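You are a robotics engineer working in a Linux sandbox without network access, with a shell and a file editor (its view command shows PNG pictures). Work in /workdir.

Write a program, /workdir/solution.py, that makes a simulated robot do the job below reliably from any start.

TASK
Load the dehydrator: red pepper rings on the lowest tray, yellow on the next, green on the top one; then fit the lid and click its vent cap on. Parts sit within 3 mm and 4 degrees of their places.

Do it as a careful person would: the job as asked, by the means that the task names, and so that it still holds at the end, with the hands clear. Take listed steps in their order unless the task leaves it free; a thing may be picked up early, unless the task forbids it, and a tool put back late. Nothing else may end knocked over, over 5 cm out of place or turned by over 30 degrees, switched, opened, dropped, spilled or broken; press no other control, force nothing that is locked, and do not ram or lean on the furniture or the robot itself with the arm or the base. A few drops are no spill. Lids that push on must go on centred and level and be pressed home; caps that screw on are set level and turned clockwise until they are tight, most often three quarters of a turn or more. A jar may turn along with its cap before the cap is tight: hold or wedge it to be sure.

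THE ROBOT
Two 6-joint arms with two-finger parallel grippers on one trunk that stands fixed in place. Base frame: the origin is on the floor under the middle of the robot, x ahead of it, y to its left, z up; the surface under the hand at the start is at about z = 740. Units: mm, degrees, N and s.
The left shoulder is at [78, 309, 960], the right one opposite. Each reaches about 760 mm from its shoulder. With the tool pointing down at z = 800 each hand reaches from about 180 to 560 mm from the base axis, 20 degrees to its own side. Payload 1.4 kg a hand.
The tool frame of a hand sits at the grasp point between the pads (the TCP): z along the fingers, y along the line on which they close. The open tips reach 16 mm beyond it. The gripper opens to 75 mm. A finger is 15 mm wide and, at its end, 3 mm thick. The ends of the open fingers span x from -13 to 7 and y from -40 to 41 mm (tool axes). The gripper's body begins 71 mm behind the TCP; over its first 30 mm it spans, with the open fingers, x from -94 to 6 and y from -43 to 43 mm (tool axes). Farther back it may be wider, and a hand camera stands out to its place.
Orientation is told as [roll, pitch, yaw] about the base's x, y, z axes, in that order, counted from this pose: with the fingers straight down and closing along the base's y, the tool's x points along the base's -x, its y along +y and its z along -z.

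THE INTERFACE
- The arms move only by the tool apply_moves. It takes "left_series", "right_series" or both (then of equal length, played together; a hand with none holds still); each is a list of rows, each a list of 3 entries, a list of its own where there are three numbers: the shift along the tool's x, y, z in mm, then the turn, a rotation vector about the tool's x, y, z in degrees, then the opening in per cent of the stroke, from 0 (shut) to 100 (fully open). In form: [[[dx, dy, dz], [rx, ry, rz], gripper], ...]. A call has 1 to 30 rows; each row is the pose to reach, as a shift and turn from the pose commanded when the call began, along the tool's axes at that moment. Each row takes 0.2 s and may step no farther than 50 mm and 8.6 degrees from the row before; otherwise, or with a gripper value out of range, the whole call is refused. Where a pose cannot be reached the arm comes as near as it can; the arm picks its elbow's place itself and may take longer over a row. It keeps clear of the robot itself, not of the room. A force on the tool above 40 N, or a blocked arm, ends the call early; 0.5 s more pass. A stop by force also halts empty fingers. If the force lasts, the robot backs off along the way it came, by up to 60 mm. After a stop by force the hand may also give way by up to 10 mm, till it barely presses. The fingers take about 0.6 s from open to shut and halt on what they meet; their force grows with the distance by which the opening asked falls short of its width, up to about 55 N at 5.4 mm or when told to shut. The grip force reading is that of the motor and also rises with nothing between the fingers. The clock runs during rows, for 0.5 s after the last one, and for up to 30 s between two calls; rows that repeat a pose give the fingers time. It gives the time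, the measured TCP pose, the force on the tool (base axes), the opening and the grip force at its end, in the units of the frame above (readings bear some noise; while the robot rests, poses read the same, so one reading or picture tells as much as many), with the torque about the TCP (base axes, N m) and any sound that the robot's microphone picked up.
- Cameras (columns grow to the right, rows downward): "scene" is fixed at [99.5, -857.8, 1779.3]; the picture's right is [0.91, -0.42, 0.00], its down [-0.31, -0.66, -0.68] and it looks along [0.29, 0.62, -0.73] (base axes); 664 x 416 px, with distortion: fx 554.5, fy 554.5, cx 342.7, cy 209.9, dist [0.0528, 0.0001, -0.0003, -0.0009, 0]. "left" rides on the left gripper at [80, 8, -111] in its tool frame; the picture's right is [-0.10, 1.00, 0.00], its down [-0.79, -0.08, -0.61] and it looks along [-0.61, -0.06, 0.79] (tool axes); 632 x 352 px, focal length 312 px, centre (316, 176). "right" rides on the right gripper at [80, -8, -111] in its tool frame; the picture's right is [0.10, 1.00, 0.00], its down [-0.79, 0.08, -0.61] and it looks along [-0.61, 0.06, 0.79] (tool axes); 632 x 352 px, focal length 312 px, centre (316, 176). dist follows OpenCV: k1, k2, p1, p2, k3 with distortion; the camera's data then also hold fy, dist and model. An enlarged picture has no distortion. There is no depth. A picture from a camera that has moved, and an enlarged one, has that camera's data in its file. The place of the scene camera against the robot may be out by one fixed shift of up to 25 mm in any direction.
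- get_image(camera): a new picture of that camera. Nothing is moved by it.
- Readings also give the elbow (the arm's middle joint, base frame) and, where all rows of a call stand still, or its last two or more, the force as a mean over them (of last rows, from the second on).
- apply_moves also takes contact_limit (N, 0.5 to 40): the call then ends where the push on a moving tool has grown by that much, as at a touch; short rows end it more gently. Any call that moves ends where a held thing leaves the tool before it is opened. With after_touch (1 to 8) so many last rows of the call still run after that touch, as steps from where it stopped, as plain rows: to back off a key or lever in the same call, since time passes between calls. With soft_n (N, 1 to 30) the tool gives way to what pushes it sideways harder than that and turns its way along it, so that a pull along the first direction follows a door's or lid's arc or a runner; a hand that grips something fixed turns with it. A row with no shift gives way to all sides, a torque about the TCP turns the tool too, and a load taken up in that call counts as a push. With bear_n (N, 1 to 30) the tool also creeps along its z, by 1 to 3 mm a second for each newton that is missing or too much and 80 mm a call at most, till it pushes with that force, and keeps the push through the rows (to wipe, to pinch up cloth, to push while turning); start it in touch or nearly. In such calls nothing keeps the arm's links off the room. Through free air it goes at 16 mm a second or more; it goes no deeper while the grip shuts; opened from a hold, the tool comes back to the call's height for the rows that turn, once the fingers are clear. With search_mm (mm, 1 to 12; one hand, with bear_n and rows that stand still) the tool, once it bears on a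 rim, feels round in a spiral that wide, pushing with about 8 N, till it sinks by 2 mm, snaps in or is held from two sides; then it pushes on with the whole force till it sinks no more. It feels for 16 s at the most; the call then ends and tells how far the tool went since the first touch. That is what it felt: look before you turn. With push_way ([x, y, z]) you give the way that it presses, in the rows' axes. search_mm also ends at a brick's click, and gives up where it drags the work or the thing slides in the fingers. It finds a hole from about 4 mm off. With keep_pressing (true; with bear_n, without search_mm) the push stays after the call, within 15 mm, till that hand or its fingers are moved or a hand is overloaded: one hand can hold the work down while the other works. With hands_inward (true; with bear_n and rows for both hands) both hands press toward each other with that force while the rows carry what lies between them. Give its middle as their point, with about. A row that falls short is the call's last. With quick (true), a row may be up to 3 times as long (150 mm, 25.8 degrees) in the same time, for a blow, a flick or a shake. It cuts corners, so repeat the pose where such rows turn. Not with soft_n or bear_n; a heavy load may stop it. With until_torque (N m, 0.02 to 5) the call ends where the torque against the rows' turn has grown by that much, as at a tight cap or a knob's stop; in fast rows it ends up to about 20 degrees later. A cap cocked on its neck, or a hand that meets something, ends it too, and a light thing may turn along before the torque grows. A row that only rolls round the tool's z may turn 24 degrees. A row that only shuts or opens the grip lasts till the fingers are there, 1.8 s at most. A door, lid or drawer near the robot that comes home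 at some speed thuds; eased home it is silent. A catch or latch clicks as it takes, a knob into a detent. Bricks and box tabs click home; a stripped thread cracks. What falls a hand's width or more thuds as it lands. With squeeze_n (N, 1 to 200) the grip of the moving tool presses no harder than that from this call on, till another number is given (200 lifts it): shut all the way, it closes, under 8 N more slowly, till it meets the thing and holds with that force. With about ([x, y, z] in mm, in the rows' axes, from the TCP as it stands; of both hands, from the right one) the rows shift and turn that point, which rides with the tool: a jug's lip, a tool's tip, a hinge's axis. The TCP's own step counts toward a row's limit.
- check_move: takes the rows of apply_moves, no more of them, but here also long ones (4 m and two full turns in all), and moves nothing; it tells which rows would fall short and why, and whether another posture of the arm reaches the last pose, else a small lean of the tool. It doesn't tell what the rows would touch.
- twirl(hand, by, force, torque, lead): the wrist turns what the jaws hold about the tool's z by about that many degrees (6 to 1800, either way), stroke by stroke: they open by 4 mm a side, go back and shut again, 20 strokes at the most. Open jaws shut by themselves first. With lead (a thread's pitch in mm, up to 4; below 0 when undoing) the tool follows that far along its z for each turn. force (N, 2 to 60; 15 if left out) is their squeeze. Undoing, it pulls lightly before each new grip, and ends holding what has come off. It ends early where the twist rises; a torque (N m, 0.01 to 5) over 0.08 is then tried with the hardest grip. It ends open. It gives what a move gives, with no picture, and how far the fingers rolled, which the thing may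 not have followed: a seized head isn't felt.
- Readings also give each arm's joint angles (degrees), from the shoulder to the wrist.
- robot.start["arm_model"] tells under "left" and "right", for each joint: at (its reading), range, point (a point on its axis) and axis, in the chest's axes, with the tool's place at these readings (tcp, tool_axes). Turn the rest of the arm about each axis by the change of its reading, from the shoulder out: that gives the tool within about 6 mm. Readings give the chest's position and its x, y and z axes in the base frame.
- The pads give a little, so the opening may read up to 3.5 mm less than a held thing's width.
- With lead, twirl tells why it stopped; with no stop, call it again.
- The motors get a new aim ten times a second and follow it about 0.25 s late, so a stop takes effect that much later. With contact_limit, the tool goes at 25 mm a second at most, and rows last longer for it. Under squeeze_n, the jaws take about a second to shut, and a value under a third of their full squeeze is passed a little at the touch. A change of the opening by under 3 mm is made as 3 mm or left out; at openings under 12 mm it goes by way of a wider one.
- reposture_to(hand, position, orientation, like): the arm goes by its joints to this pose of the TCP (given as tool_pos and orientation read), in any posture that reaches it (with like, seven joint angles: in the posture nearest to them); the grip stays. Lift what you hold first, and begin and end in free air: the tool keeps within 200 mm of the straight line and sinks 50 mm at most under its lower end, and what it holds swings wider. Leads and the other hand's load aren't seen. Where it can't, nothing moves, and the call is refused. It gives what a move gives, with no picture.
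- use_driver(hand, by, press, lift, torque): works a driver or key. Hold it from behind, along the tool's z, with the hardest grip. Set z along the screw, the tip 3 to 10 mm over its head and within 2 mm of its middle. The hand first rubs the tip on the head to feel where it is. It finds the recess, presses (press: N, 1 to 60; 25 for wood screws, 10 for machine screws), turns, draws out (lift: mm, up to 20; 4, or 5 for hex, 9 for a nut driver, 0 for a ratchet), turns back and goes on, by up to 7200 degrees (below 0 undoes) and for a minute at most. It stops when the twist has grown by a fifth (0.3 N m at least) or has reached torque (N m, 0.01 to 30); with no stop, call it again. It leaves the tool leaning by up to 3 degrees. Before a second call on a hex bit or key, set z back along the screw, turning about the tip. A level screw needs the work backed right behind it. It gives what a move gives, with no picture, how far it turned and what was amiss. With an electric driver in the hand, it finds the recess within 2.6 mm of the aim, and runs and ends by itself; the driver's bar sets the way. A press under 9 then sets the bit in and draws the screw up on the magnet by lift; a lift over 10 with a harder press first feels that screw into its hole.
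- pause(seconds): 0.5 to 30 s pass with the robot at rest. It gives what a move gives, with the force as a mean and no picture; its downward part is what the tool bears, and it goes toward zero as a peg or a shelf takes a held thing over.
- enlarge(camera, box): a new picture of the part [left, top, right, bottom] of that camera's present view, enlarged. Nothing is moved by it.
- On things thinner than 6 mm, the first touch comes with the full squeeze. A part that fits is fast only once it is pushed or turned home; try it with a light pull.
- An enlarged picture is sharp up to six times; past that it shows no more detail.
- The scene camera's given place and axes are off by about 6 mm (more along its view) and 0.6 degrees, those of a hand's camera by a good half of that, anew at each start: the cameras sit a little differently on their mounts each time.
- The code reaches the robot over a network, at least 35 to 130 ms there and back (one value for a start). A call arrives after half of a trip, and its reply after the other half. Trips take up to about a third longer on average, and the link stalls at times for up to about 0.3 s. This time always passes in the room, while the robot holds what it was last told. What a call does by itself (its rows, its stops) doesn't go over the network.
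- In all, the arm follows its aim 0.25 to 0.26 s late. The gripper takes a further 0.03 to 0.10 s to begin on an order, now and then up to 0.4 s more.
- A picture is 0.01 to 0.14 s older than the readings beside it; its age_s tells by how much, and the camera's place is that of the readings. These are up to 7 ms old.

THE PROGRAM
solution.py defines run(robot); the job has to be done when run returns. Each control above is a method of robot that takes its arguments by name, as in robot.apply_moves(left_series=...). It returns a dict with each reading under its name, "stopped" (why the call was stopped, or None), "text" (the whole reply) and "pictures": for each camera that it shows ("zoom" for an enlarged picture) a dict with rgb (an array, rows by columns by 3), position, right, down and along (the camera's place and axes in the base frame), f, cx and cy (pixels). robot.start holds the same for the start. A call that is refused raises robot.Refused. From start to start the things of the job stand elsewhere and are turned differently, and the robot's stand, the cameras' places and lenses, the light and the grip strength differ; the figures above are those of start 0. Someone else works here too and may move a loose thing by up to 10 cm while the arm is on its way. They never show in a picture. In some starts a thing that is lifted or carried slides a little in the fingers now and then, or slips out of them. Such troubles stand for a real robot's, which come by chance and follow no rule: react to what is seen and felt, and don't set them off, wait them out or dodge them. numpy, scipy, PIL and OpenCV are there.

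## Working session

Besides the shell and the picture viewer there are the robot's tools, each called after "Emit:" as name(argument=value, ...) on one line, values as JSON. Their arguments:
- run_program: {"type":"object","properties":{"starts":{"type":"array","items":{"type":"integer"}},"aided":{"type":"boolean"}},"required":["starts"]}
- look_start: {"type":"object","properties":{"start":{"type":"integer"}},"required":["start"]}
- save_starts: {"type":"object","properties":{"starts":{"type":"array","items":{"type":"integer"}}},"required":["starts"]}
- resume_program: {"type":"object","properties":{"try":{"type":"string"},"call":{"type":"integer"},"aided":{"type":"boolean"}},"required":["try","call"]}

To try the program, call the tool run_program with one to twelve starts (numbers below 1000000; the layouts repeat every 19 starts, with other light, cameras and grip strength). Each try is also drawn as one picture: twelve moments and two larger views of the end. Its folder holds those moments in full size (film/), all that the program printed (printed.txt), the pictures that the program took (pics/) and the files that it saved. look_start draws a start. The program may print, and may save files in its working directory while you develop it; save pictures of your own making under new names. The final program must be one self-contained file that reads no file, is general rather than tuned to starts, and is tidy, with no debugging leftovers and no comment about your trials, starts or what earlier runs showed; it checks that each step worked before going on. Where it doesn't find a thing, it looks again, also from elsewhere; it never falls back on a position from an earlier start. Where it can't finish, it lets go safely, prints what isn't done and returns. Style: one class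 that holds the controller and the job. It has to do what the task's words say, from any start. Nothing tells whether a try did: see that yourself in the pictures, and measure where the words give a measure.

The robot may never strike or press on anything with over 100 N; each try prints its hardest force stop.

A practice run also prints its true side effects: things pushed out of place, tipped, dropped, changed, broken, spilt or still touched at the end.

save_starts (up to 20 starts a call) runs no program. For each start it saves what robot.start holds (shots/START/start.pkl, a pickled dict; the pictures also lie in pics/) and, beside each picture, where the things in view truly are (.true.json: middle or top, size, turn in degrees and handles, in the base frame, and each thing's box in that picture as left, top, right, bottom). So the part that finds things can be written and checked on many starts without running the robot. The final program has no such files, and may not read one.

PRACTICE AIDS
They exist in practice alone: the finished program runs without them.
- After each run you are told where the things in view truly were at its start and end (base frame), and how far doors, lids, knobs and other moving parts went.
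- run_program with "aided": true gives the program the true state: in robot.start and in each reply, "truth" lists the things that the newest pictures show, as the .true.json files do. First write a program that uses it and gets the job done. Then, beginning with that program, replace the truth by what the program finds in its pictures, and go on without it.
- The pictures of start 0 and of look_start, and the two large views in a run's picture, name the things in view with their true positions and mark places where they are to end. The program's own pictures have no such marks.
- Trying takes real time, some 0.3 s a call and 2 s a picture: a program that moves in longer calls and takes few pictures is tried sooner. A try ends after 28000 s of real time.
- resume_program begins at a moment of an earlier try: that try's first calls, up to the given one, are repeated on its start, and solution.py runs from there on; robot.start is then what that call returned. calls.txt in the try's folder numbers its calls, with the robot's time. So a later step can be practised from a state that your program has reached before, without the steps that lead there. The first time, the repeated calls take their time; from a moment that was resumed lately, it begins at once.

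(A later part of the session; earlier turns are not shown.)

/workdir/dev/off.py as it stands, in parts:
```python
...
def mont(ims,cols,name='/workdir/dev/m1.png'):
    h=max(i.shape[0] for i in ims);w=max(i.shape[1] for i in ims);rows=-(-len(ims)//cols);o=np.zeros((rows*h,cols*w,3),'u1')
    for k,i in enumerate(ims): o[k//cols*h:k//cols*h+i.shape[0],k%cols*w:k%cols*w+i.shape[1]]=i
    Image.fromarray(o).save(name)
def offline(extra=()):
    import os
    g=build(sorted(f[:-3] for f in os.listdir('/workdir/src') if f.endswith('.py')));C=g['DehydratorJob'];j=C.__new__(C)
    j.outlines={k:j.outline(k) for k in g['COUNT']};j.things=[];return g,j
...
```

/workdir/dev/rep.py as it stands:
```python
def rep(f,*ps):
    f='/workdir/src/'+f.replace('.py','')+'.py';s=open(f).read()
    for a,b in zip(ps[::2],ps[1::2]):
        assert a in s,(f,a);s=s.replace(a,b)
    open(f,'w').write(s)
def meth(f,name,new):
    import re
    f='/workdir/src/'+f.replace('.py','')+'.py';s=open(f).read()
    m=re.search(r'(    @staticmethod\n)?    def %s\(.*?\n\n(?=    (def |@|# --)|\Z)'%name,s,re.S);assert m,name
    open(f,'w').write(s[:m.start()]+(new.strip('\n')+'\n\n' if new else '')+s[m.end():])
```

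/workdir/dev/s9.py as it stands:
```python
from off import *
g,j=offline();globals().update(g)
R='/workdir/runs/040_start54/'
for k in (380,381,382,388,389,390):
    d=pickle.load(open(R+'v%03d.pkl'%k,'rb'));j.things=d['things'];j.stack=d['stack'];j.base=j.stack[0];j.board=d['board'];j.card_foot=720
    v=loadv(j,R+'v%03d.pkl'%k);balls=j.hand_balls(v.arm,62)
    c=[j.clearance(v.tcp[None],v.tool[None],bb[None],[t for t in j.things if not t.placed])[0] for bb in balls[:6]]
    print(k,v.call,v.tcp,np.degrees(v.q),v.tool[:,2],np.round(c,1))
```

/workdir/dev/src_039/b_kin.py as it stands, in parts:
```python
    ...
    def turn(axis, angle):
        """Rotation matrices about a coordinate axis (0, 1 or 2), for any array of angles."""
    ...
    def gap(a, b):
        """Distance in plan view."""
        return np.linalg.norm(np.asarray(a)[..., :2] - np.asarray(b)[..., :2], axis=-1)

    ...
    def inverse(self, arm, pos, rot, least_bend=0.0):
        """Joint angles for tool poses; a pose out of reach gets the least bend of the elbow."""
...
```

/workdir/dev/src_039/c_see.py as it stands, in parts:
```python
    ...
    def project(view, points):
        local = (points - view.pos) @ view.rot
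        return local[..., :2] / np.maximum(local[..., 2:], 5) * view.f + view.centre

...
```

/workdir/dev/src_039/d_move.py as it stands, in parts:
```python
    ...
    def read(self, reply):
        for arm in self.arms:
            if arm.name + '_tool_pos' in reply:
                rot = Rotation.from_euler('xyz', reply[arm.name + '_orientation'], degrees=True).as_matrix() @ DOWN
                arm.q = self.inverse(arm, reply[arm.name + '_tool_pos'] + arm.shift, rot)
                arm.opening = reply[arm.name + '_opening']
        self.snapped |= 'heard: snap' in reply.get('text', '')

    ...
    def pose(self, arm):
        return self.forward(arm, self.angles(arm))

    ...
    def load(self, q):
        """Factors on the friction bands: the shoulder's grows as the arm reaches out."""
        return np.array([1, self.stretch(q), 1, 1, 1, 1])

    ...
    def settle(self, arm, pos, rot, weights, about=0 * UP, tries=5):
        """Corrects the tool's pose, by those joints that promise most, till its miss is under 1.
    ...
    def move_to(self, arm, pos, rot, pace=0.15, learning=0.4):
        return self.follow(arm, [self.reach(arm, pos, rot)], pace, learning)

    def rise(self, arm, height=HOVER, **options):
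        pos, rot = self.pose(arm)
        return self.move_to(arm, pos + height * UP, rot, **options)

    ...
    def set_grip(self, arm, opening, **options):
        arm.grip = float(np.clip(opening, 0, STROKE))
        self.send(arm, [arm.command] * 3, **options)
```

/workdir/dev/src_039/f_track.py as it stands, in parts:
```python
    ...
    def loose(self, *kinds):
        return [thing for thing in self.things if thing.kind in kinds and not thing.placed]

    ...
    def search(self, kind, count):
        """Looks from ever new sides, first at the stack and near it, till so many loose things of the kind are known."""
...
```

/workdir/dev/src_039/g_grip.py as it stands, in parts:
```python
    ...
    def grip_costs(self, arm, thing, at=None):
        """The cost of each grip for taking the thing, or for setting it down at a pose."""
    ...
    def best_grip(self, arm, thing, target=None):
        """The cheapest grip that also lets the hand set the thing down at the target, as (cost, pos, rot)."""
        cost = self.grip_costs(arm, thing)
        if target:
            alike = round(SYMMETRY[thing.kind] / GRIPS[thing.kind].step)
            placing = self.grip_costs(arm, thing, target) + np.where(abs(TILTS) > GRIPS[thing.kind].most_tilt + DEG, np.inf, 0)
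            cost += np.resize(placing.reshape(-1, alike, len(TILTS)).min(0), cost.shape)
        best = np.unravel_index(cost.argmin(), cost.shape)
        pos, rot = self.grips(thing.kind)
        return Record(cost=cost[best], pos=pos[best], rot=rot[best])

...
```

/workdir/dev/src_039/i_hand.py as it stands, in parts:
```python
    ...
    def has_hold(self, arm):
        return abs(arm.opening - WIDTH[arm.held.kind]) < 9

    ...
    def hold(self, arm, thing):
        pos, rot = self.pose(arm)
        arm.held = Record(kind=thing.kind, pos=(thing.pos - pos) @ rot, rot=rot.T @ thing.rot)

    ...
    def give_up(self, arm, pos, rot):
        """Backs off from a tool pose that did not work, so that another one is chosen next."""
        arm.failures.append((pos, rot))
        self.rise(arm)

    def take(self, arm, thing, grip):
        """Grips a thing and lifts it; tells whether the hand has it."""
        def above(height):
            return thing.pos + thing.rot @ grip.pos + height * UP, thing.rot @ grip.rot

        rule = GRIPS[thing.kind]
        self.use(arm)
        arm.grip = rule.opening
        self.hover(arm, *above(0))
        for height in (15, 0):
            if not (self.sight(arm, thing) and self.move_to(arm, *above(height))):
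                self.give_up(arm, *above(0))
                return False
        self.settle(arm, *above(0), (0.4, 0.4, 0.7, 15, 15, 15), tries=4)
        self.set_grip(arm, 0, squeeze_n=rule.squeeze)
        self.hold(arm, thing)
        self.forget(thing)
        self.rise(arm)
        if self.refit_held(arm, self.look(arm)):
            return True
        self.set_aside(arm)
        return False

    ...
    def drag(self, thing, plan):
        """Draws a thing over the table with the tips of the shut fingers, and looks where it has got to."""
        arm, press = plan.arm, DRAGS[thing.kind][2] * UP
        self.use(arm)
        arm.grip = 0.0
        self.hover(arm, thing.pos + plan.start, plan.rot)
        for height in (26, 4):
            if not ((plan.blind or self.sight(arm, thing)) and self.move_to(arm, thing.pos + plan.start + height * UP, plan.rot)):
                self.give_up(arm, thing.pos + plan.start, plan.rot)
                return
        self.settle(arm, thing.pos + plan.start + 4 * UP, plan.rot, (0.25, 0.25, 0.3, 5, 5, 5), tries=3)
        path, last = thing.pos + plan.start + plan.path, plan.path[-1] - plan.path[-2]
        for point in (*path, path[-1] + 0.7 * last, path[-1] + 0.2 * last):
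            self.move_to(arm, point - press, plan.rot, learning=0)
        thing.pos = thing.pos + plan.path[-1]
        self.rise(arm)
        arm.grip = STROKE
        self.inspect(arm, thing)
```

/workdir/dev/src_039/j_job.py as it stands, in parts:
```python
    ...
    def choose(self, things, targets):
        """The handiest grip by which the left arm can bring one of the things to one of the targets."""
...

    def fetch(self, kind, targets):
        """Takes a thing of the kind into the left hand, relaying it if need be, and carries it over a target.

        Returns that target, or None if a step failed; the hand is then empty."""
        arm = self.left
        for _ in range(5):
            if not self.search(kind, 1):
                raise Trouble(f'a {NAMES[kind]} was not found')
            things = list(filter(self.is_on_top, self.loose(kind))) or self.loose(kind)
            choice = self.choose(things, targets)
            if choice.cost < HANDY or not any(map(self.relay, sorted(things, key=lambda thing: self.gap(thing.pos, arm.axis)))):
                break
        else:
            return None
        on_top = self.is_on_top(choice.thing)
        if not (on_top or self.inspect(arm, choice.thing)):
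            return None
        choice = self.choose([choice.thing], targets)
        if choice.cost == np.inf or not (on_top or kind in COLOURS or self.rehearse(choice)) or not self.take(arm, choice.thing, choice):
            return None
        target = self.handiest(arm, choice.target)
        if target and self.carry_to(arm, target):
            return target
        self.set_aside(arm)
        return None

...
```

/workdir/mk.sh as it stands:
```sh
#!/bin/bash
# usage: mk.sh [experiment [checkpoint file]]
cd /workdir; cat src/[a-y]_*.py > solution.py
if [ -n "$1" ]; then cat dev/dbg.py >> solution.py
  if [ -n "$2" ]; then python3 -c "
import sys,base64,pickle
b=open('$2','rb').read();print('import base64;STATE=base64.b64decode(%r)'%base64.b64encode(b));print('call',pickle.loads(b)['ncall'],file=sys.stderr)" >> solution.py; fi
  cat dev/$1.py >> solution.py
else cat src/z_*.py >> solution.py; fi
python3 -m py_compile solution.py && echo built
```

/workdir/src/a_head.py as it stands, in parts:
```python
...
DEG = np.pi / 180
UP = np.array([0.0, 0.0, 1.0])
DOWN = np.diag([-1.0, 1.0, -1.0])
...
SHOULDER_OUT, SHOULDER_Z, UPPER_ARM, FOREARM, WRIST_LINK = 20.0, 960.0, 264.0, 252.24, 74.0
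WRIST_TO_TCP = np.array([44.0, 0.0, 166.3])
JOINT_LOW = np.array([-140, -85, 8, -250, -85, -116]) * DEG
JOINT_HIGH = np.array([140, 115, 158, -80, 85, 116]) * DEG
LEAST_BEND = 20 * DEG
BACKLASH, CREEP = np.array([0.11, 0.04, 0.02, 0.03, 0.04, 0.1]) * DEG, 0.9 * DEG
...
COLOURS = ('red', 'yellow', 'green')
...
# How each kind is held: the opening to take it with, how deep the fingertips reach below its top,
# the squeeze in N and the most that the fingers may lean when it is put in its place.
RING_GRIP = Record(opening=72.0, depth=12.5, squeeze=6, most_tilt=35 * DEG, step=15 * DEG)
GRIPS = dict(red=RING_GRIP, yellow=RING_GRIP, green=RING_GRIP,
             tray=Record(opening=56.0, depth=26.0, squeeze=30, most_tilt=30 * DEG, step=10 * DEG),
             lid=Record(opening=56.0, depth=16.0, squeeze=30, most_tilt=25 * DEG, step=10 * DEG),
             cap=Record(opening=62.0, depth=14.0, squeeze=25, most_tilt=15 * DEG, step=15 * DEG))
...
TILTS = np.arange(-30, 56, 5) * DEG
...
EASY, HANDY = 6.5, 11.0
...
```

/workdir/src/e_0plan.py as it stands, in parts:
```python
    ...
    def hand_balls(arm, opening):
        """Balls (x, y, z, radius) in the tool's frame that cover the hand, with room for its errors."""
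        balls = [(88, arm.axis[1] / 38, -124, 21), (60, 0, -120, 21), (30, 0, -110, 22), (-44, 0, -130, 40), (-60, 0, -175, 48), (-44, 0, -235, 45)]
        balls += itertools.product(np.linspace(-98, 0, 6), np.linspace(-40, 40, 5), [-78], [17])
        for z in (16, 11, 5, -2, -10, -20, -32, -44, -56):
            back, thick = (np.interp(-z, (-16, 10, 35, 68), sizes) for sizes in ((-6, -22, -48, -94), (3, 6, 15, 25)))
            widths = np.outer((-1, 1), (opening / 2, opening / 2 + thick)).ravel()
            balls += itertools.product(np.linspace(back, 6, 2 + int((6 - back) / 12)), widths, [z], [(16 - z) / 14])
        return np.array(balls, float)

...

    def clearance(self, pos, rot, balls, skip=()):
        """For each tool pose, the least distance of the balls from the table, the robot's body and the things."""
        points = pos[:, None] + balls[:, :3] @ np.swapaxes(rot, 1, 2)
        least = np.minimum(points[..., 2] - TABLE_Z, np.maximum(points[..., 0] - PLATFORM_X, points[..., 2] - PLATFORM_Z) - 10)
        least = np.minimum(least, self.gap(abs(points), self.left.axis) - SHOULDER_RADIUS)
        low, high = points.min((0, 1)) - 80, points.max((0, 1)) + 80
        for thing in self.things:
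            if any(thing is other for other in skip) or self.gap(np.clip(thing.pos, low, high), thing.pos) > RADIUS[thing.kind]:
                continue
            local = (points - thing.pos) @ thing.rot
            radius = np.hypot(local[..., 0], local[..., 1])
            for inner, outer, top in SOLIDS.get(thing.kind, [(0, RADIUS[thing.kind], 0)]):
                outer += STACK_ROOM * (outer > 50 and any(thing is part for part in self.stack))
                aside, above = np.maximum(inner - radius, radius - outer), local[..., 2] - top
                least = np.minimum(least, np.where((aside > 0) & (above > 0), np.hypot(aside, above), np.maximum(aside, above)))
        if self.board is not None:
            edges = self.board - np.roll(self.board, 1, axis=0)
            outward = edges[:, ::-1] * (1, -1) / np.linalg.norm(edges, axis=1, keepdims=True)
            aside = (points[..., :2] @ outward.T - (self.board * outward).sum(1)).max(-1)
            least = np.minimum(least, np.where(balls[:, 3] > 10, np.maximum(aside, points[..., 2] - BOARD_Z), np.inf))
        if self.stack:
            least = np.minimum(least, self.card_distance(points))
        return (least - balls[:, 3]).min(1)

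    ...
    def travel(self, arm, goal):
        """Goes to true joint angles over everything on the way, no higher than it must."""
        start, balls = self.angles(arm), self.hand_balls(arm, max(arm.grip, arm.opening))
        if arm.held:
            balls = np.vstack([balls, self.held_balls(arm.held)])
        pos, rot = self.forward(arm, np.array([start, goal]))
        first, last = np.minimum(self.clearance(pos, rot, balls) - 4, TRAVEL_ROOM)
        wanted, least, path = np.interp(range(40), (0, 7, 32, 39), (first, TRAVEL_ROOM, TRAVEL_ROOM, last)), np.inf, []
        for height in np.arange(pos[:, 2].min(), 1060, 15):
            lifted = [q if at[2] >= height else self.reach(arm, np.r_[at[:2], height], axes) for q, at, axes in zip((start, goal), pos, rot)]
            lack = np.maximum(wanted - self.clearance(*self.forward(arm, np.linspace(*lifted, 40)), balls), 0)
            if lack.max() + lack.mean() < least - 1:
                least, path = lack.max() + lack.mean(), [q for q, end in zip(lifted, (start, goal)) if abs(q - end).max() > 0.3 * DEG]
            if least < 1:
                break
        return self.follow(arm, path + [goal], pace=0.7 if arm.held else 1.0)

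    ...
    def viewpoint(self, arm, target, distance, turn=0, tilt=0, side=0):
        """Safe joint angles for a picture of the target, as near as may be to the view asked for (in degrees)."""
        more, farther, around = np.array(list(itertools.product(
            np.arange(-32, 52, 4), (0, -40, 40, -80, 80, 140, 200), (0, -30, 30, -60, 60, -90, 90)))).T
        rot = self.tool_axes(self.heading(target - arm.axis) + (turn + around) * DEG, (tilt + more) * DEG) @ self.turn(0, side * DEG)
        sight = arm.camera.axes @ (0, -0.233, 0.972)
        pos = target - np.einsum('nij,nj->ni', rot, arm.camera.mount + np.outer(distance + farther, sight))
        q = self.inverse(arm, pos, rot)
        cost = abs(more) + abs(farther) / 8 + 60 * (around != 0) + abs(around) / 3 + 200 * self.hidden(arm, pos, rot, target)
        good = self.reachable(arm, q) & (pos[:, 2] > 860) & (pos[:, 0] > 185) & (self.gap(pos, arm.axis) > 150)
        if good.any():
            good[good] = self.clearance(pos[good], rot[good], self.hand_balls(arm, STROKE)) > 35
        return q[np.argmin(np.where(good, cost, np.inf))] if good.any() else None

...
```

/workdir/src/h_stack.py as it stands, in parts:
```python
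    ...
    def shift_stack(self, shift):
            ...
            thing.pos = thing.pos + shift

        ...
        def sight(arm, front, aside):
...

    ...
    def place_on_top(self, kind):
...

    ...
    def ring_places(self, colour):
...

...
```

View /workdir/runs/040_start54/film.png

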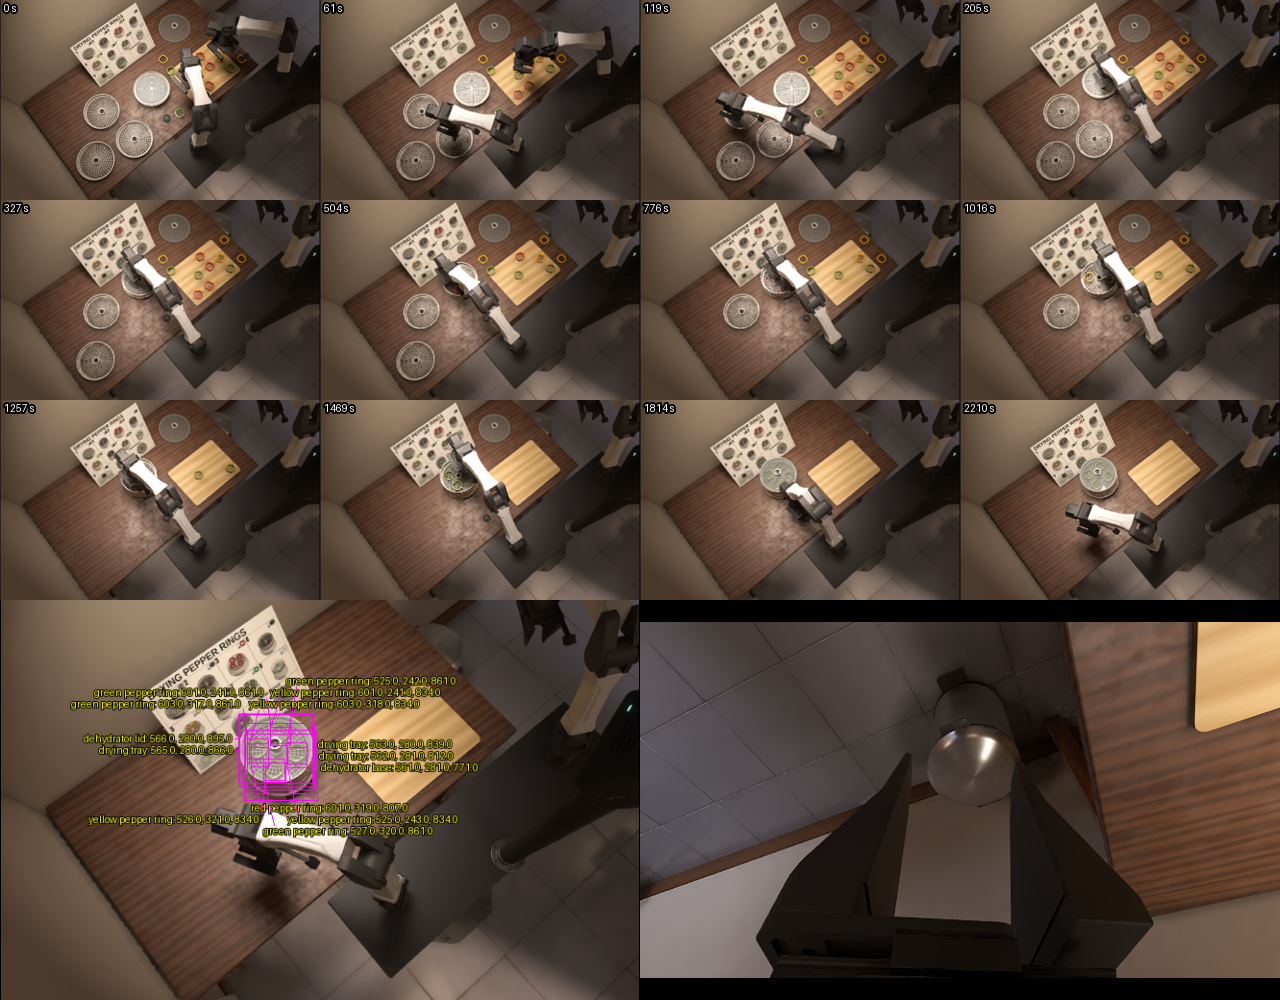

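```bash
cd /workdir/dev; sed -i 's/v=loadv(j,R+.v%03d.pkl.%k);balls/v=loadv(j,R+"v%03d.pkl"%k);j.left=v.arm;balls/' s9.py; python3 s9.py; python3 -c "
from PIL import Image
im=Image.open('/workdir/runs/040_start54/film/10_1814s.png');print(im.size);w,h=im.size
im.crop((int(w*.3),int(h*.2),int(w*.75),int(h*.8))).resize((900,750),Image.LANCZOS).save('/workdir/dev/m1.png')"
```

```text
380 877 [319.16 292.3  801.13] [   0.73   33.48   96.47 -111.79   -1.35    3.49] [-0.25 -0.04 -0.97] [ 67.7  94.5 119.8  42.1  37.8  95.9]
381 879 [327.12 294.66 781.99] [   0.24   35.27   97.67 -117.33   -0.12    2.95] [-0.21 -0.02 -0.98] [ 69.5  96.7 122.8  34.8  25.4  82.6]
382 887 [333.97 293.64 820.02] [   0.36   30.18   94.72 -110.61   -0.48    3.04] [-0.19 -0.02 -0.98] [ 73.3 100.7 127.2  47.4  57.  119.2]
388 903 [315.34 292.05 801.13] [   0.42   33.38   96.94 -111.55   -0.98    3.77] [-0.26 -0.03 -0.96] [ 65.4  92.1 117.3 135.   42.2  98.1]
389 905 [316.49 293.31 784.09] [   0.1    35.5    97.96 -115.25   -0.37    2.94] [-0.25 -0.02 -0.97] [ 65.1  91.9 117.2 118.8  30.8  84. ]
390 913 [320.8  293.8  821.32] [   0.45   29.89   95.94 -109.03   -0.47    3.21] [-0.23 -0.02 -0.97] [ 66.2  93.2 118.9 116.4  61.  120.4]
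(640, 400)
```

View /workdir/dev/m1.png

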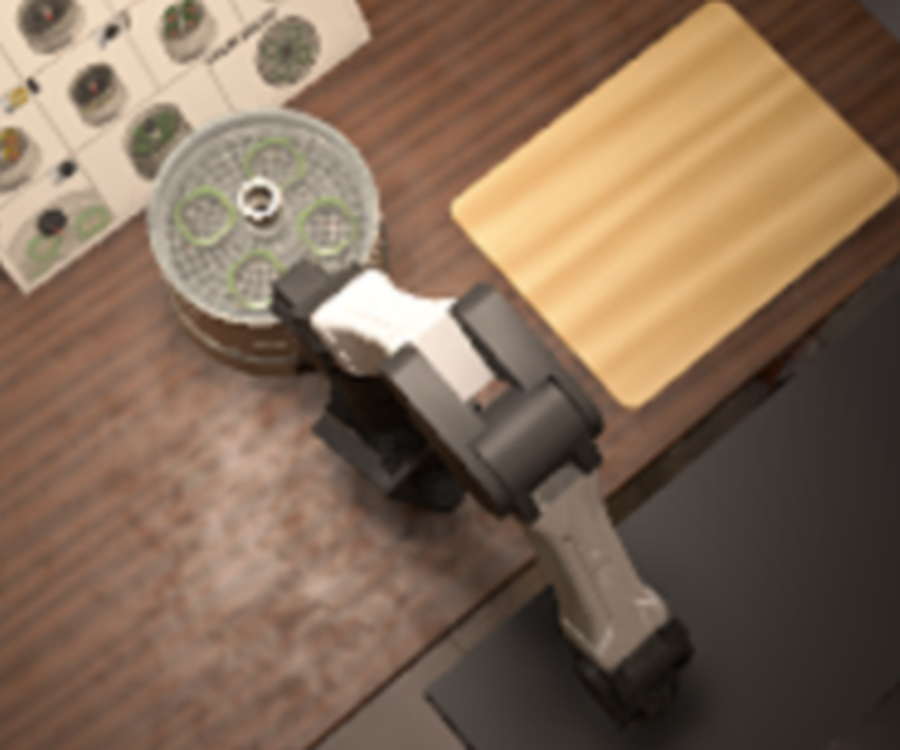

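```bash
cd /workdir/dev; cat > s10.py <<'E'
from off import *
g,j=offline();globals().update(g)
import os
ims=[]
for s in sorted(os.listdir('/workdir/shots'))[:6]:
    st=pickle.load(open('/workdir/shots/%s/start.pkl'%s,'rb'));p=st['pictures']['scene']
    C=np.array([p['right'],p['down'],p['along']]).T
    v=Record(pos=np.array(p['position']),rot=C,f=p['f'],centre=np.array([p['cx'],p['cy']]))
    for name,y in (('left',300),):
        arm=Record(axis=np.array([60.,y,0]));rot=Rotation.from_euler('xyz',st[name+'_orientation'],degrees=True).as_matrix()@DOWN;pos=np.array(st[name+'_tool_pos'])
        q=j.inverse(arm,pos,rot);w=pos-rot@WRIST_TO_TCP;L=j.turn(2,q[0])@j.turn(1,q[1:4].sum())
        sc=5;c=j.project(v,w).astype(int);x0,y0=max(c[0]-50,0),max(c[1]-40,0);im=cv2.resize(p['rgb'][y0:y0+80,x0:x0+100],None,fx=sc,fy=sc,interpolation=cv2.INTER_CUBIC);im=(255*(im/255.)**.6).astype('u1')
        a=np.linspace(0,2*np.pi,30)
        for d in (35,90):
            for P in j.project(v,w+np.c_[d+0*a,29*np.cos(a),29*np.sin(a)]@L.T): cv2.circle(im,tuple(((P-(x0,y0))*sc).astype(int)),1,(0,255,255),-1)
        for P in j.project(v,np.array([w,pos,w+74*L[:,2]])): cv2.circle(im,tuple(((P-(x0,y0))*sc).astype(int)),3,(255,0,255),-1)
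        ims.append(im)
mont(ims,3)
E
python3 s10.py; cat ev.py
```

```text
# ev.py RUN [v]: last true errors against the base; with v: changes of things on the stack
import pickle,glob,sys,numpy as np
for R in sorted(glob.glob(f'/workdir/runs/{sys.argv[1]}*')):
    last={};base=None;big=[]
    for f in sorted(glob.glob(R+'/v*.pkl')):
        d=pickle.load(open(f,'rb'))
        for t in d['truth'] or []:
            if 'base' in t['name']: base=t
        if base is None: continue
        a=np.radians(base['yaw']);M=np.array([[np.cos(a),-np.sin(a)],[np.sin(a),np.cos(a)]])
        for t in d['truth'] or []:
            c=np.array(t['centre']);p=(c-base['centre'])[:2]@M;n=t['name'].split()[0] if 'ring' in t['name'] else t['name'].split()[-1]
            if np.hypot(*p)>90 or c[2]<790 or n=='base': continue
            if 'ring' in t['name']:
                z=dict(red=807,yellow=834,green=861)[n];k=(n,*np.sign(p).astype(int).tolist());e=p-38.9*np.sign(p);y=(t['yaw']-base['yaw']+45)%90-45
                if abs(c[2]-z)>1.5 and (k not in last or last[k][3]==0): continue
            else:
                k=(n,int(round((c[2]-812)/27)) if n=='tray' else 0);e=p;y=(t['yaw']-base['yaw']+5)%10-5 if n=='tray' else 0;z=812+27*k[1] if n=='tray' else dict(lid=895,cap=912)[n]
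                if abs(c[2]-z)>1.5 and not (k in last and abs(c[2]-z)<14 and not d['arm'].held): continue
            s=(round(np.hypot(*e),1),y,c[2]-z,any(x.placed and np.linalg.norm(x.pos[:2]-d['stack'][0].pos[:2]-M@p)<9 and x.kind==n for x in d['things']),t['tilt'])
            if k in last and last[k][3] and (abs(s[0]-last[k][0])>1.4 or abs(s[1]-last[k][1])>1 or s[2]!=last[k][2]): big.append(f"   {f[-8:-4]} {d['tag']} {k} {last[k][0]}mm {last[k][1]:.0f}d -> {s[0]}mm {s[1]:.0f}d z{s[2]:.0f} tilt{s[4]}")
            last[k]=s
    w=lambda n:[v for k,v in last.items() if k[0]==n]
    print(R[-11:],' '.join('%s[%d] %.1f/%.0f'%(n,len(w(n)),max(v[0] for v in w(n)),max(abs(v[1]) for v in w(n))) for n in ('tray','red','yellow','green','lid','cap') if w(n)))
    if 'v' in sys.argv: print('\n'.join(big[:int(sys.argv[3])]))
```

View /workdir/dev/m1.png

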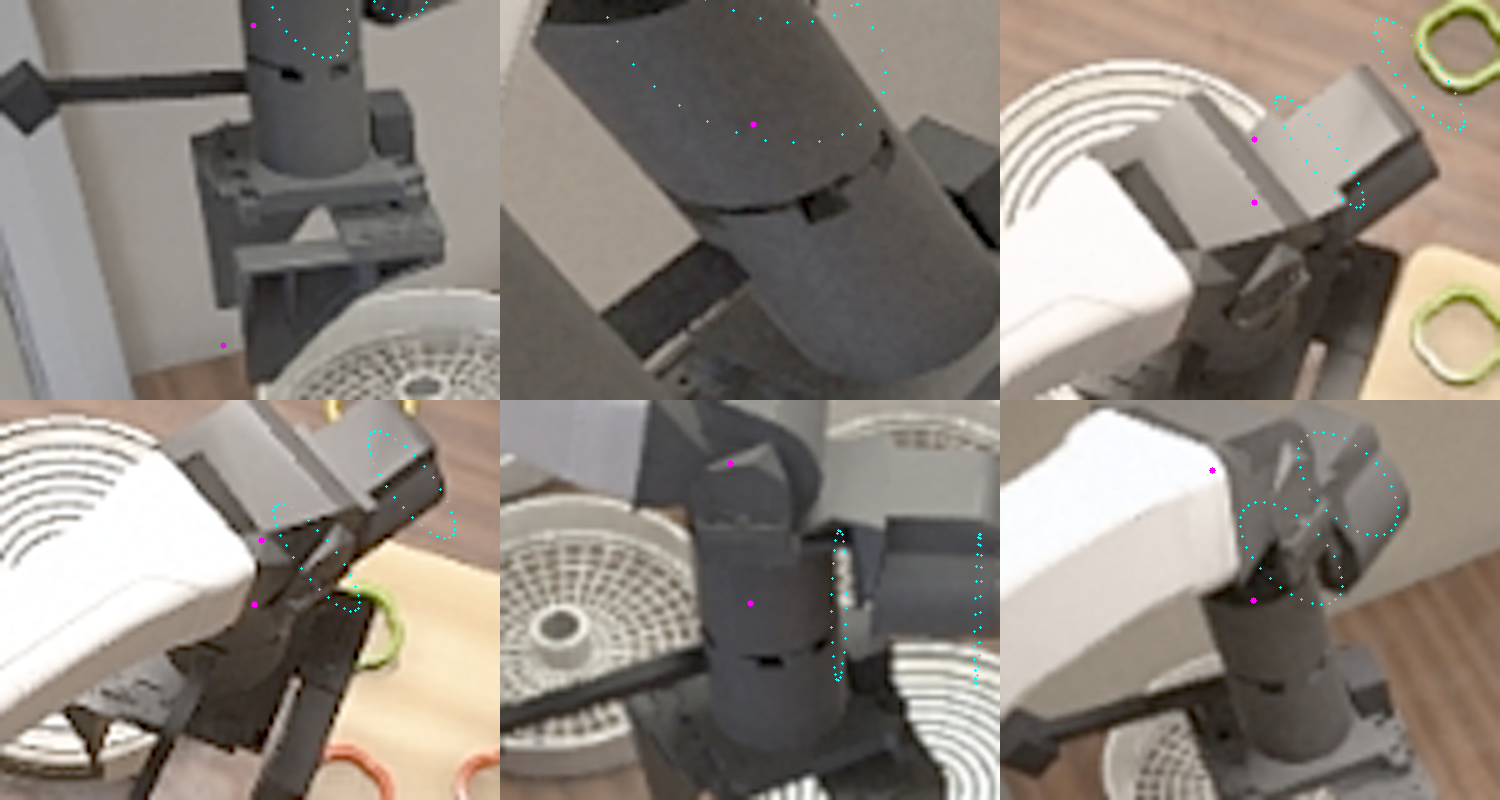

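```bash
cd /workdir/dev; cat > s11.py <<'E'
from rep import *
rep('a_head',"WRIST_TO_TCP = np.array([44.0, 0.0, 166.3])\n","WRIST_TO_TCP = np.array([44.0, 0.0, 166.3])\n# Balls that cover the motor which sticks out from the wrist, as (distance, radius).\nWRIST_MOTOR = np.array([(50.0, 40.0), (78.0, 40.0)])\n")
rep('e_0plan',"(-60, 0, -175, 48)","(-44, 0, -180, 45)",
'''    def clearance(self, pos, rot, balls, skip=()):
        """For each tool pose, the least distance of the balls from the table, the robot's body and the things."""
        points = pos[:, None] + balls[:, :3] @ np.swapaxes(rot, 1, 2)
''','''    def clearance(self, arm, pos, rot, balls, skip=()):
        """For each tool pose, the least distance of the balls and the wrist from the table, the robot's body and the things."""
        q = self.inverse(arm, pos, rot)
        outward = (self.turn(2, q[:, 0]) @ self.turn(1, q[:, 1:4].sum(1)))[:, None, :, 0]
        motor = (pos - rot @ WRIST_TO_TCP)[:, None] + WRIST_MOTOR[:, :1] * outward
        points, radii = np.hstack([pos[:, None] + balls[:, :3] @ np.swapaxes(rot, 1, 2), motor]), np.r_[balls[:, 3], WRIST_MOTOR[:, 1]]
''',"np.where(balls[:, 3] > 10,","np.where(radii > 10,","return (least - balls[:, 3]).min(1)","return (least - radii).min(1)",
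"self.clearance(pos, rot, balls) - 4","self.clearance(arm, pos, rot, balls) - 4","self.clearance(*self.forward","self.clearance(arm, *self.forward","self.clearance(pos[good]","self.clearance(arm, pos[good]")
rep('g_grip',"self.clearance(pos[good]","self.clearance(arm, pos[good]")
rep('i_hand','''            if not (self.sight(arm, thing) and self.move_to(arm, *above(height))):
                self.give_up(arm, *above(0))
                return False
        self.settle(arm, *above(0), (0.4, 0.4, 0.7, 15, 15, 15), tries=4)
        self.set_grip(arm, 0, squeeze_n=rule.squeeze)
        self.hold(arm, thing)
''','''            if not (self.sight(arm, thing) and self.arrive(arm, *above(height))):
                self.give_up(arm, *above(0))
                return False
        self.settle(arm, *above(0), (0.4, 0.4, 0.7, 15, 15, 15), tries=4)
        self.set_grip(arm, 0, squeeze_n=rule.squeeze)
        self.hold(arm, thing)
        if not self.has_hold(arm):
            arm.failures.append(above(0))
''',"self.move_to(arm, thing.pos + plan.start + height * UP, plan.rot)):","self.arrive(arm, thing.pos + plan.start + height * UP, plan.rot)):")
rep('d_move','''    def rise(self''','''    def arrive(self, arm, pos, rot):
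        """Moves to a pose and tells whether the hand got there, rather than being held up by something."""
        return self.move_to(arm, pos, rot) and np.linalg.norm(self.pose(arm)[0] - pos) < 12

    def rise(self''')
E
python3 s11.py; grep -n "clearance(" ../src/*.py | cut -c1-150
cat > s12.py <<'E'
# misses at the pictures taken in take() after the move to height 15
import pickle,glob,sys,numpy as np
np.set_printoptions(precision=2,suppress=True,linewidth=170)
E={};T=[]
for R in sorted(glob.glob('/workdir/runs/035*')+glob.glob('/workdir/runs/040*')):
    last={};base=None
    for f in sorted(glob.glob(R+'/v*.pkl')):
        d=pickle.load(open(f,'rb'));tr=d['truth'] or []
        for t in tr:
            if 'base' in t['name']: base=t
        if base is None or d['tag']!='measure_drift': continue
        a=np.radians(base['yaw']);M=np.array([[np.cos(a),-np.sin(a)],[np.sin(a),np.cos(a)]])
        for t in tr:
            if 'ring' not in t['name']: continue
            n=t['name'].split()[0];c=np.array(t['centre']);z=dict(red=807,yellow=834,green=861)[n]
            tray=[u for u in tr if 'tray' in u['name'] and abs(u['centre'][2]-z-5)<2]
            if abs(c[2]-z)>1.5 or not tray: continue
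            p=(c-base['centre'])[:2]@M;pl=M@(38.9*np.sign(p));k=(n,*np.sign(pl).astype(int).tolist())
            last[k]=np.r_[(c-tray[0]['centre'])[:2]-pl,(c-base['centre'])[:2]-pl]
    for k,v in last.items(): E.setdefault(k[1:],[]).append(v)
for k,v in E.items(): v=np.array(v);print(k,len(v),'mean',v.mean(0),'sd',v.std(0),'max',np.hypot(*v[:,:2].T).max(),np.hypot(*v[:,2:].T).max())
v=np.vstack(list(E.values()));print(np.percentile(np.hypot(*v[:,:2].T),[50,90,97,100]),np.percentile(np.hypot(*v[:,2:].T),[50,90,97,100]))
E
python3 s12.py
```

```text
../src/e_0plan.py:20:    def clearance(self, arm, pos, rot, balls, skip=()):
../src/e_0plan.py:65:        first, last = np.minimum(self.clearance(arm, pos, rot, balls) - 4, TRAVEL_ROOM)
../src/e_0plan.py:69:            lack = np.maximum(wanted - self.clearance(arm, *self.forward(arm, np.linspace(*lifted, 40)), balls), 0)
../src/e_0plan.py:90:            good[good] = self.clearance(arm, pos[good], rot[good], self.hand_balls(arm, STROKE)) > 35
../src/g_grip.py:19:            room = self.clearance(arm, pos[good] + 4 * UP, rot[good], self.hand_balls(arm, opening), skip)
(-1, -1) 60 mean [0.34 0.23 0.18 0.45] sd [0.83 0.66 1.   0.8 ] max 2.102379604162862 2.612105076018798
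(1, -1) 60 mean [-0.13 -0.01 -0.3   0.21] sd [0.76 0.84 0.95 0.97] max 2.360384734685647 3.1182185464068386
(1, 1) 60 mean [-0.14 -0.08 -0.31  0.13] sd [0.79 0.79 1.03 0.99] max 2.1954498400100144 3.0364452901377934
(-1, 1) 60 mean [ 0.38 -0.41  0.22 -0.19] sd [0.78 0.69 0.9  0.8 ] max 2.1726372697313727 2.284731931759173
[1.07 1.59 2.07 2.36] [1.2  2.1  2.61 3.12]
```

```bash
cd /workdir; f(){ n=$(grep -n -m1 "$2" runs/040_start$1/log.txt | cut -d: -f1); echo "--- $1"; sed -n "$((n-$3)),$((n+$4))p" runs/040_start$1/log.txt | grep -v "set_down" | cut -c1-165; }; f 43 "set_aside" 14 3; f 53 "set_aside" 16 3; f 54 "in_place FAILED" 4 1;  f 54 "refit v153" 2 3; f 56 "in_place FAILED" 10 1
```

```text
--- 43
>in_place 615 green [510.2 188.2 873.2] yaw -2.3 lean 0.2 green [513.9 187.  868.5] yaw 178.0 lean 0.0
   refit v268 tray [476.5 229.  882.8] yaw -32.7 lean 0.2 d [0.1 2.  0.2] m 0.91 s 0.41  | true [468. 219. 883.] -33.0 0
   refit v269 green [514.2 188.4 868.7] yaw -1.5 lean 0.0 d [ 3.9 -1.8  0. ] m 0.63 s 1.00  | true [505. 178. 869.] 178.0 0
<check_rings empty 2
>relay 619 green [505.6  72.  763.5] yaw 19.6 lean 18.8
>inspect 619 left green [505.6  72.  763.5] yaw 19.6 lean 18.8
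>take 621 left green [503.5  71.5 765.7] yaw 18.7 lean 19.0 cost 5.5 tilt 20
   refit v271 green [502.9  68.2 765.3] yaw 19.3 lean 17.2 d [-0.6 -3.3 -0.4] m 0.80 s 1.00  | true [491.  61. 764.] 110.0 19
   refit v272 green [503.6  69.5 765.4] yaw 19.1 lean 17.4 d [0.7 1.3 0.1] m 0.78 s 1.00  | true [491.  61. 764.] 110.0 19
   settle 1 moves [-0.2 -0.9 -0.5] [ 0.8 -0.6 -0.3]
   grip 629 0 -> 53.6 6.3
   refit v273 green [503.5  68.4 804.8] yaw 19.9 lean 23.6 d [-0.3 -1.  -1.7] m 0.80 s 0.81  | true [492.  61. 806.] 110.0 19
>set_aside 631 left
--- 53
   grip 335 64.0 -> 63.9 0.0
>check_rings 336 yellow
   refit v151 tray [419.5 329.9 855.8] yaw -59.0 lean 0.0 d [-1.  -1.2  0.5] m 0.94 s 0.76  | true [415. 325. 856.] 120.0 0
   refit v151 yellow [380.2 291.3 844.6] yaw 91.9 lean 0.9 d [-0.3  1.1 -0. ] m 0.73 s 1.00  | true [376. 286. 842.] 1.0 0
>in_place 338 yellow [380.2 291.3 844.6] yaw 91.9 lean 0.9 yellow [380.6 290.1 841.7] yaw -179.5 lean 0.0
   refit v152 tray [419.2 331.2 855.7] yaw -59.3 lean 0.1 d [-0.3  1.3 -0.1] m 0.89 s 0.66  | true [415. 325. 856.] 120.0 0
   refit v153 yellow [380.7 291.9 841.6] yaw 92.1 lean 0.0 d [ 0.8 -0.7  0. ] m 0.56 s 1.00  | true [376. 286. 842.] 1.0 0
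<check_rings empty 3
>inspect 342 left yellow [414.  171.8 766.2] yaw -7.5 lean 1.1
>take 344 left yellow [416.3 174.2 766.6] yaw -7.3 lean 0.9 cost 3.8 tilt 5
   refit v155 yellow [415.3 172.6 766.3] yaw -8.3 lean 0.4 d [-1.  -1.6 -0.2] m 0.84 s 1.00  | true [410. 170. 766.] -9.0 0
   refit v156 yellow [416.5 174.8 765.8] yaw -7.9 lean 0.2 d [ 1.3  2.2 -0.5] m 0.80 s 1.00  | true [410. 170. 766.] -9.0 0
   settle 0 moves [0.1 0.6 0.9] [ 0.1 -0.  -0. ]
   grip 350 0 -> 54.4 3.6
   refit v157 yellow [416.9 179.9 804.6] yaw -6.4 lean 3.0 d [-0.7  4.3 -2.2] m 0.44 s 0.84  | true [411. 173. 807.] -8.0 23
   refit v157 yellow [416.6 179.  803.3] yaw -5.3 lean 31.2 d [0.6 1.5 2.4] m 0.45 s 0.81  | true [411. 173. 807.] -8.0 23
>set_aside 352 left
--- 54
   refit v110 red [610.5 316.8 817.3] yaw 88.1 lean 0.2 d [-2.9 -0.2 -0. ] m 0.74 s 0.75  | true [598. 320. 815.] 89.0 0
>in_place 253 red [610.5 316.8 817.3] yaw 88.1 lean 0.2 red [613.  317.  814.5] yaw -179.5 lean 0.0
   refit v111 tray [575.  276.6 829.2] yaw -39.9 lean 0.3 d [ 0.4 -1.2  0.6] m 0.89 s 0.45  | true [560. 281. 829.] -40.0 0
   refit v112 red [613.8 315.7 815.1] yaw 87.6 lean 0.0 d [3.  0.1 0. ] m 0.59 s 1.00  | true [598. 320. 815.] 89.0 0
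<in_place FAILED
<check_rings empty 2
--- 54
>in_place 335 red [609.6 238.8 820.1] yaw -1.2 lean 0.3 red [614.1 237.9 815.4] yaw -179.5 lean 0.0
   refit v152 tray [575.4 279.  830. ] yaw -40.1 lean 0.1 d [0.3 2.6 0.5] m 0.89 s 0.26  | true [560. 281. 829.] -40.0 0
   refit v153 red [609.9 241.3 815.9] yaw -1.2 lean 0.0 d [-0.4 -0.3  0. ] m 0.22 s 0.93 FAIL | true [599. 243. 815.] 89.0 0
<in_place FAILED
<check_rings empty 1
>take 339 left red [609.9 241.3 815.9] yaw -1.2 lean 0.0 cost 8.0 tilt 25
--- 56
   refit v261 tray [429.6 272.7 882.3] yaw -49.8 lean 0.2 d [ 0.3  0.1 -0. ] m 0.85 s 0.46  | true [441. 274. 883.] -130.0 0
   refit v262 green [390.2 311.2 872.6] yaw -0.2 lean 0.4 d [ 0.1 -0.  -0.2] m 0.67 s 0.79  | true [402. 312. 873.] 88.0 1
   settle 0 moves [-0.2 -0.4  1.4] [-0.3 -0.2 -0.2]
   grip 613 63.5 -> 63.6 0.1
>check_rings 614 green
   refit v263 tray [430.  273.9 882.4] yaw -49.9 lean 0.2 d [0.4 1.2 0.1] m 0.91 s 0.73  | true [441. 274. 883.] -130.0 0
   refit v263 green [389.6 311.  872.7] yaw -5.5 lean 0.4 d [-1.  -1.5 -0.1] m 0.51 s 1.00  | true [402. 312. 869.] 87.0 0
>in_place 616 green [389.6 311.  872.7] yaw -5.5 lean 0.4 green [390.8 312.9 868.3] yaw 180.0 lean 0.0
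   refit v264 tray [428.4 272.6 883.1] yaw -49.7 lean 0.1 d [-1.6 -1.2  0.7] m 0.89 s 0.64  | true [441. 274. 883.] -130.0 0
   refit v265 green [389.7 310.6 869. ] yaw -2.7 lean 0.0 d [1.7 0.9 0. ] m 0.62 s 1.00  | true [402. 312. 869.] 87.0 0
<in_place FAILED
<check_rings empty 4
```

```bash
cd /workdir/dev; cat > s13.py <<'E'
from off import *
g,j=offline();globals().update(g)
R='/workdir/runs/040_start54/'
for ck,kind in (('ck_3_add_rings','tray'),('ck_4_add_part','green'),('ck_4_add_rings','lid'),('ck_5_add_part','cap')):
  print(kind)
  for pos in ((560,280),(580,280),(600,280),(620,280),(590,130),(540,70),(430,70),(330,300),(320,400),(420,420),(350,200)):
    vars(j).update(pickle.load(open(R+ck+'.pkl','rb')));j.card_foot=760;j.drift=np.zeros(3);j.board=None
    j.things=[t for t in j.things if t.placed];j.shift_stack(np.r_[pos-j.base.pos[:2],0]);arm=j.left
    tg=j.ring_places(kind) if kind in COLOURS else [j.place_on_top(kind)]
    out=[]
    for t in tg:
        c=j.grip_costs(arm,t,t).min(0);lim=abs(TILTS)<=GRIPS[kind].most_tilt+DEG
        out.append('%.1f'%c[lim].min()+(' (%s)'%np.degrees(TILTS[np.isfinite(c)]).round()[:1] if c[lim].min()==np.inf else ''))
    views=[j.viewpoint(arm,j.stack[-1].pos-(12,0,10),250,0,-4) is not None,j.viewpoint(arm,j.base.pos+(-12,0,100),240,0,-4) is not None]+[j.viewpoint(arm,t.pos,190,0,-12) is not None for t in tg]
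    print('  ',pos,round(j.gap(pos,arm.axis)),out,all(views))
E
python3 s13.py
```

```text
tray
   (560, 280) 500 ['0.4'] True
   (580, 280) 520 ['0.7'] True
   (600, 280) 540 ['1.1'] True
   (620, 280) 560 ['1.5'] True
   (590, 130) 557 ['1.5'] True
   (540, 70) 532 ['1.1'] True
   (430, 70) 436 ['0.0'] True
   (330, 300) 270 ['0.0'] True
   (320, 400) 279 ['0.0'] True
   (420, 420) 379 ['0.0'] True
   (350, 200) 307 ['0.0'] True
green
   (560, 280) 500 ['2.1', '3.3', '3.4', '2.0'] True
   (580, 280) 520 ['2.7', '3.3', '3.5', '2.4'] True
   (600, 280) 540 ['3.1', '3.5', '3.7', '2.9'] True
   (620, 280) 560 ['3.9', '4.3', '4.3', '3.3'] True
   (590, 130) 557 ['5.9', '4.4', '4.5', '2.6'] True
   (540, 70) 532 ['4.6', '3.6', '4.2', '1.9'] True
   (430, 70) 436 ['2.1', '1.8', '2.4', '1.4'] True
   (330, 300) 270 ['1.6', '1.8', '1.9', '1.6'] True
   (320, 400) 279 ['1.2', '2.1', '1.6', '1.9'] True
   (420, 420) 379 ['1.3', '2.2', '1.6', '1.9'] True
   (350, 200) 307 ['1.9', '1.6', '2.1', '1.3'] True
lid
   (560, 280) 500 ['0.7'] True
   (580, 280) 520 ['1.1'] True
   (600, 280) 540 ['1.7'] True
   (620, 280) 560 ['4.7'] True
   (590, 130) 557 ['inf ([-30.])'] True
   (540, 70) 532 ['1.2'] True
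   (430, 70) 436 ['0.1'] True
   (330, 300) 270 ['0.0'] True
   (320, 400) 279 ['0.0'] True
   (420, 420) 379 ['0.0'] True
   (350, 200) 307 ['0.0'] True
cap
   (560, 280) 500 ['1.8'] True
   (580, 280) 520 ['2.6'] True
   (600, 280) 540 ['inf ([-30.])'] True
   (620, 280) 560 ['inf ([-30.])'] True
   (590, 130) 557 ['inf ([-30.])'] True
   (540, 70) 532 ['inf ([-30.])'] True
   (430, 70) 436 ['0.1'] True
   (330, 300) 270 ['0.0'] True
   (320, 400) 279 ['0.1'] True
   (420, 420) 379 ['0.0'] True
   (350, 200) 307 ['0.1'] True
```

```bash
cd /workdir/dev; cat > s14.py <<'E'
import re,glob,numpy as np
np.set_printoptions(precision=2,suppress=True,linewidth=170)
num=lambda s:np.array(s.split(),float)
rows=[]
for f in sorted(glob.glob('/workdir/runs/035*/log.txt')+glob.glob('/workdir/runs/040*/log.txt')):
    L=open(f).read().split('\n')
    for i,l in enumerate(L):
        if l.startswith('>in_place'):
            P=re.findall(r'\[([^\]]*)\] yaw (\S+)',l);place=num(P[1][0]);py=float(P[1][1])
            a,b=L[i+1],L[i+2]
            if 'FAIL' in a or 'FAIL' in b or 'refit' not in b: continue
            sh=num(re.search(r' d \[([^\]]*)\]',a).group(1));m=re.search(r'\[([^\]]*)\] yaw (\S+)',b);ring=num(m.group(1));ry=float(m.group(2))
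            tray=num(re.search(r'\[([^\]]*)\]',a).group(1))
            tt=re.search(r'true \[([^\]]*)\]',a);tr=re.search(r'true \[([^\]]*)\] (\S+)',b)
            if not(tt and tr): continue
            rows.append(np.r_[(ring-place-sh)[:2],(ry-py+45)%90-45,((ring-tray)-(num(tr.group(1))-num(tt.group(1))))[:2],np.sign((ring-tray)[:2])])
r=np.array(rows);g=np.hypot(r[:,0],r[:,1]);print(len(r),'gap',np.percentile(g,[50,80,90,95,99]),'turn',np.percentile(abs(r[:,2]),[50,80,90,95,99]))
for sx in(-1,1):
  for sy in(-1,1):
    k=(r[:,5]==sx)&(r[:,6]==sy);print(sx,sy,'measured offset',r[k,:3].mean(0),r[k,:3].std(0),'meas error',r[k,3:5].mean(0),r[k,3:5].std(0))
E
python3 s14.py
```

```text
447 gap [0.71 1.03 1.21 1.34 1.52] turn [0.6 1.3 1.6 2.  2.4]
-1 -1 measured offset [0.14 0.12 0.46] [0.61 0.46 0.9 ] meas error [-0.07 -0.28] [0.51 0.5 ]
-1 1 measured offset [ 0.34 -0.14 -0.84] [0.52 0.43 0.93] meas error [-0.07  0.09] [0.5  0.56]
1 -1 measured offset [-0.04 -0.06  0.42] [0.8  0.56 0.71] meas error [0.16 0.02] [0.54 0.6 ]
1 1 measured offset [-0.02 -0.17 -0.23] [0.59 0.53 0.74] meas error [ 0.13 -0.11] [0.52 0.54]
```

```bash
cd /workdir/dev; python3 - <<'E'
from rep import *
rep('g_grip',"np.where(abs(TILTS) > GRIPS[thing.kind].most_tilt + DEG, np.inf, 0)","np.maximum(abs(TILTS) - GRIPS[thing.kind].most_tilt, 0) / DEG")
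rep('a_head',"the most that the fingers may lean when","the most that the fingers should lean when")
rep('j_job',"""        for _ in range(5):
            if not self.search(kind, 1):""","""        for handy in HANDY + 3 * np.arange(6):
            if not self.search(kind, 1):""","if choice.cost < HANDY or","if choice.cost < handy or")
E
cat > s15.py <<'E'
from off import *
g,j=offline();globals().update(g)
R='/workdir/runs/040_start54/'
vars(j).update(pickle.load(open(R+'ck_5_add_part.pkl','rb')));cap=j.loose('cap')[0]
for dx in (0,-40,-80,-120,30,50):
    j.shift_stack(np.array([dx,0,0.]));t0=time.time();c=j.choose([cap],[j.place_on_top('cap')]);print(dx,c.cost,(cap.rot@c.rot)[:,2],np.degrees(j.inverse(j.left,cap.pos+cap.rot@c.pos,cap.rot@c.rot)),time.time()-t0);j.shift_stack(np.array([-dx,0,0.]))
E
python3 s15.py; cd ..; ./mk.sh full
```

```text
0 4.187742173108145 [-0.14 -0.2  -0.97] [  10.93   34.17  106.66 -130.37   -9.45   39.38] 0.05156993865966797
-40 1.9607989927859444 [ 0.25 -0.1  -0.96] [  -1.82   16.05  130.65 -161.67   -5.13  -21.35] 0.05572247505187988
-80 1.8999914770723167 [ 0.05  0.09 -0.99] [   3.68   20.65  123.5  -147.5     4.76   62.46] 0.06036090850830078
-120 inf [-0.45 -0.18 -0.88] [   5.66   51.46   82.62 -106.08   -7.47   13.72] 0.06660342216491699
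30 10.861881726035895 [-0.25  0.22 -0.94] [ -12.27   40.94   96.92 -120.71    9.35  -24.9 ] 0.03705453872680664
50 21.230696164979477 [ 0.41 -0.31 -0.86] [   5.84   11.76  141.75 -176.88  -20.28  -40.6 ] 0.034127235412597656
built
```

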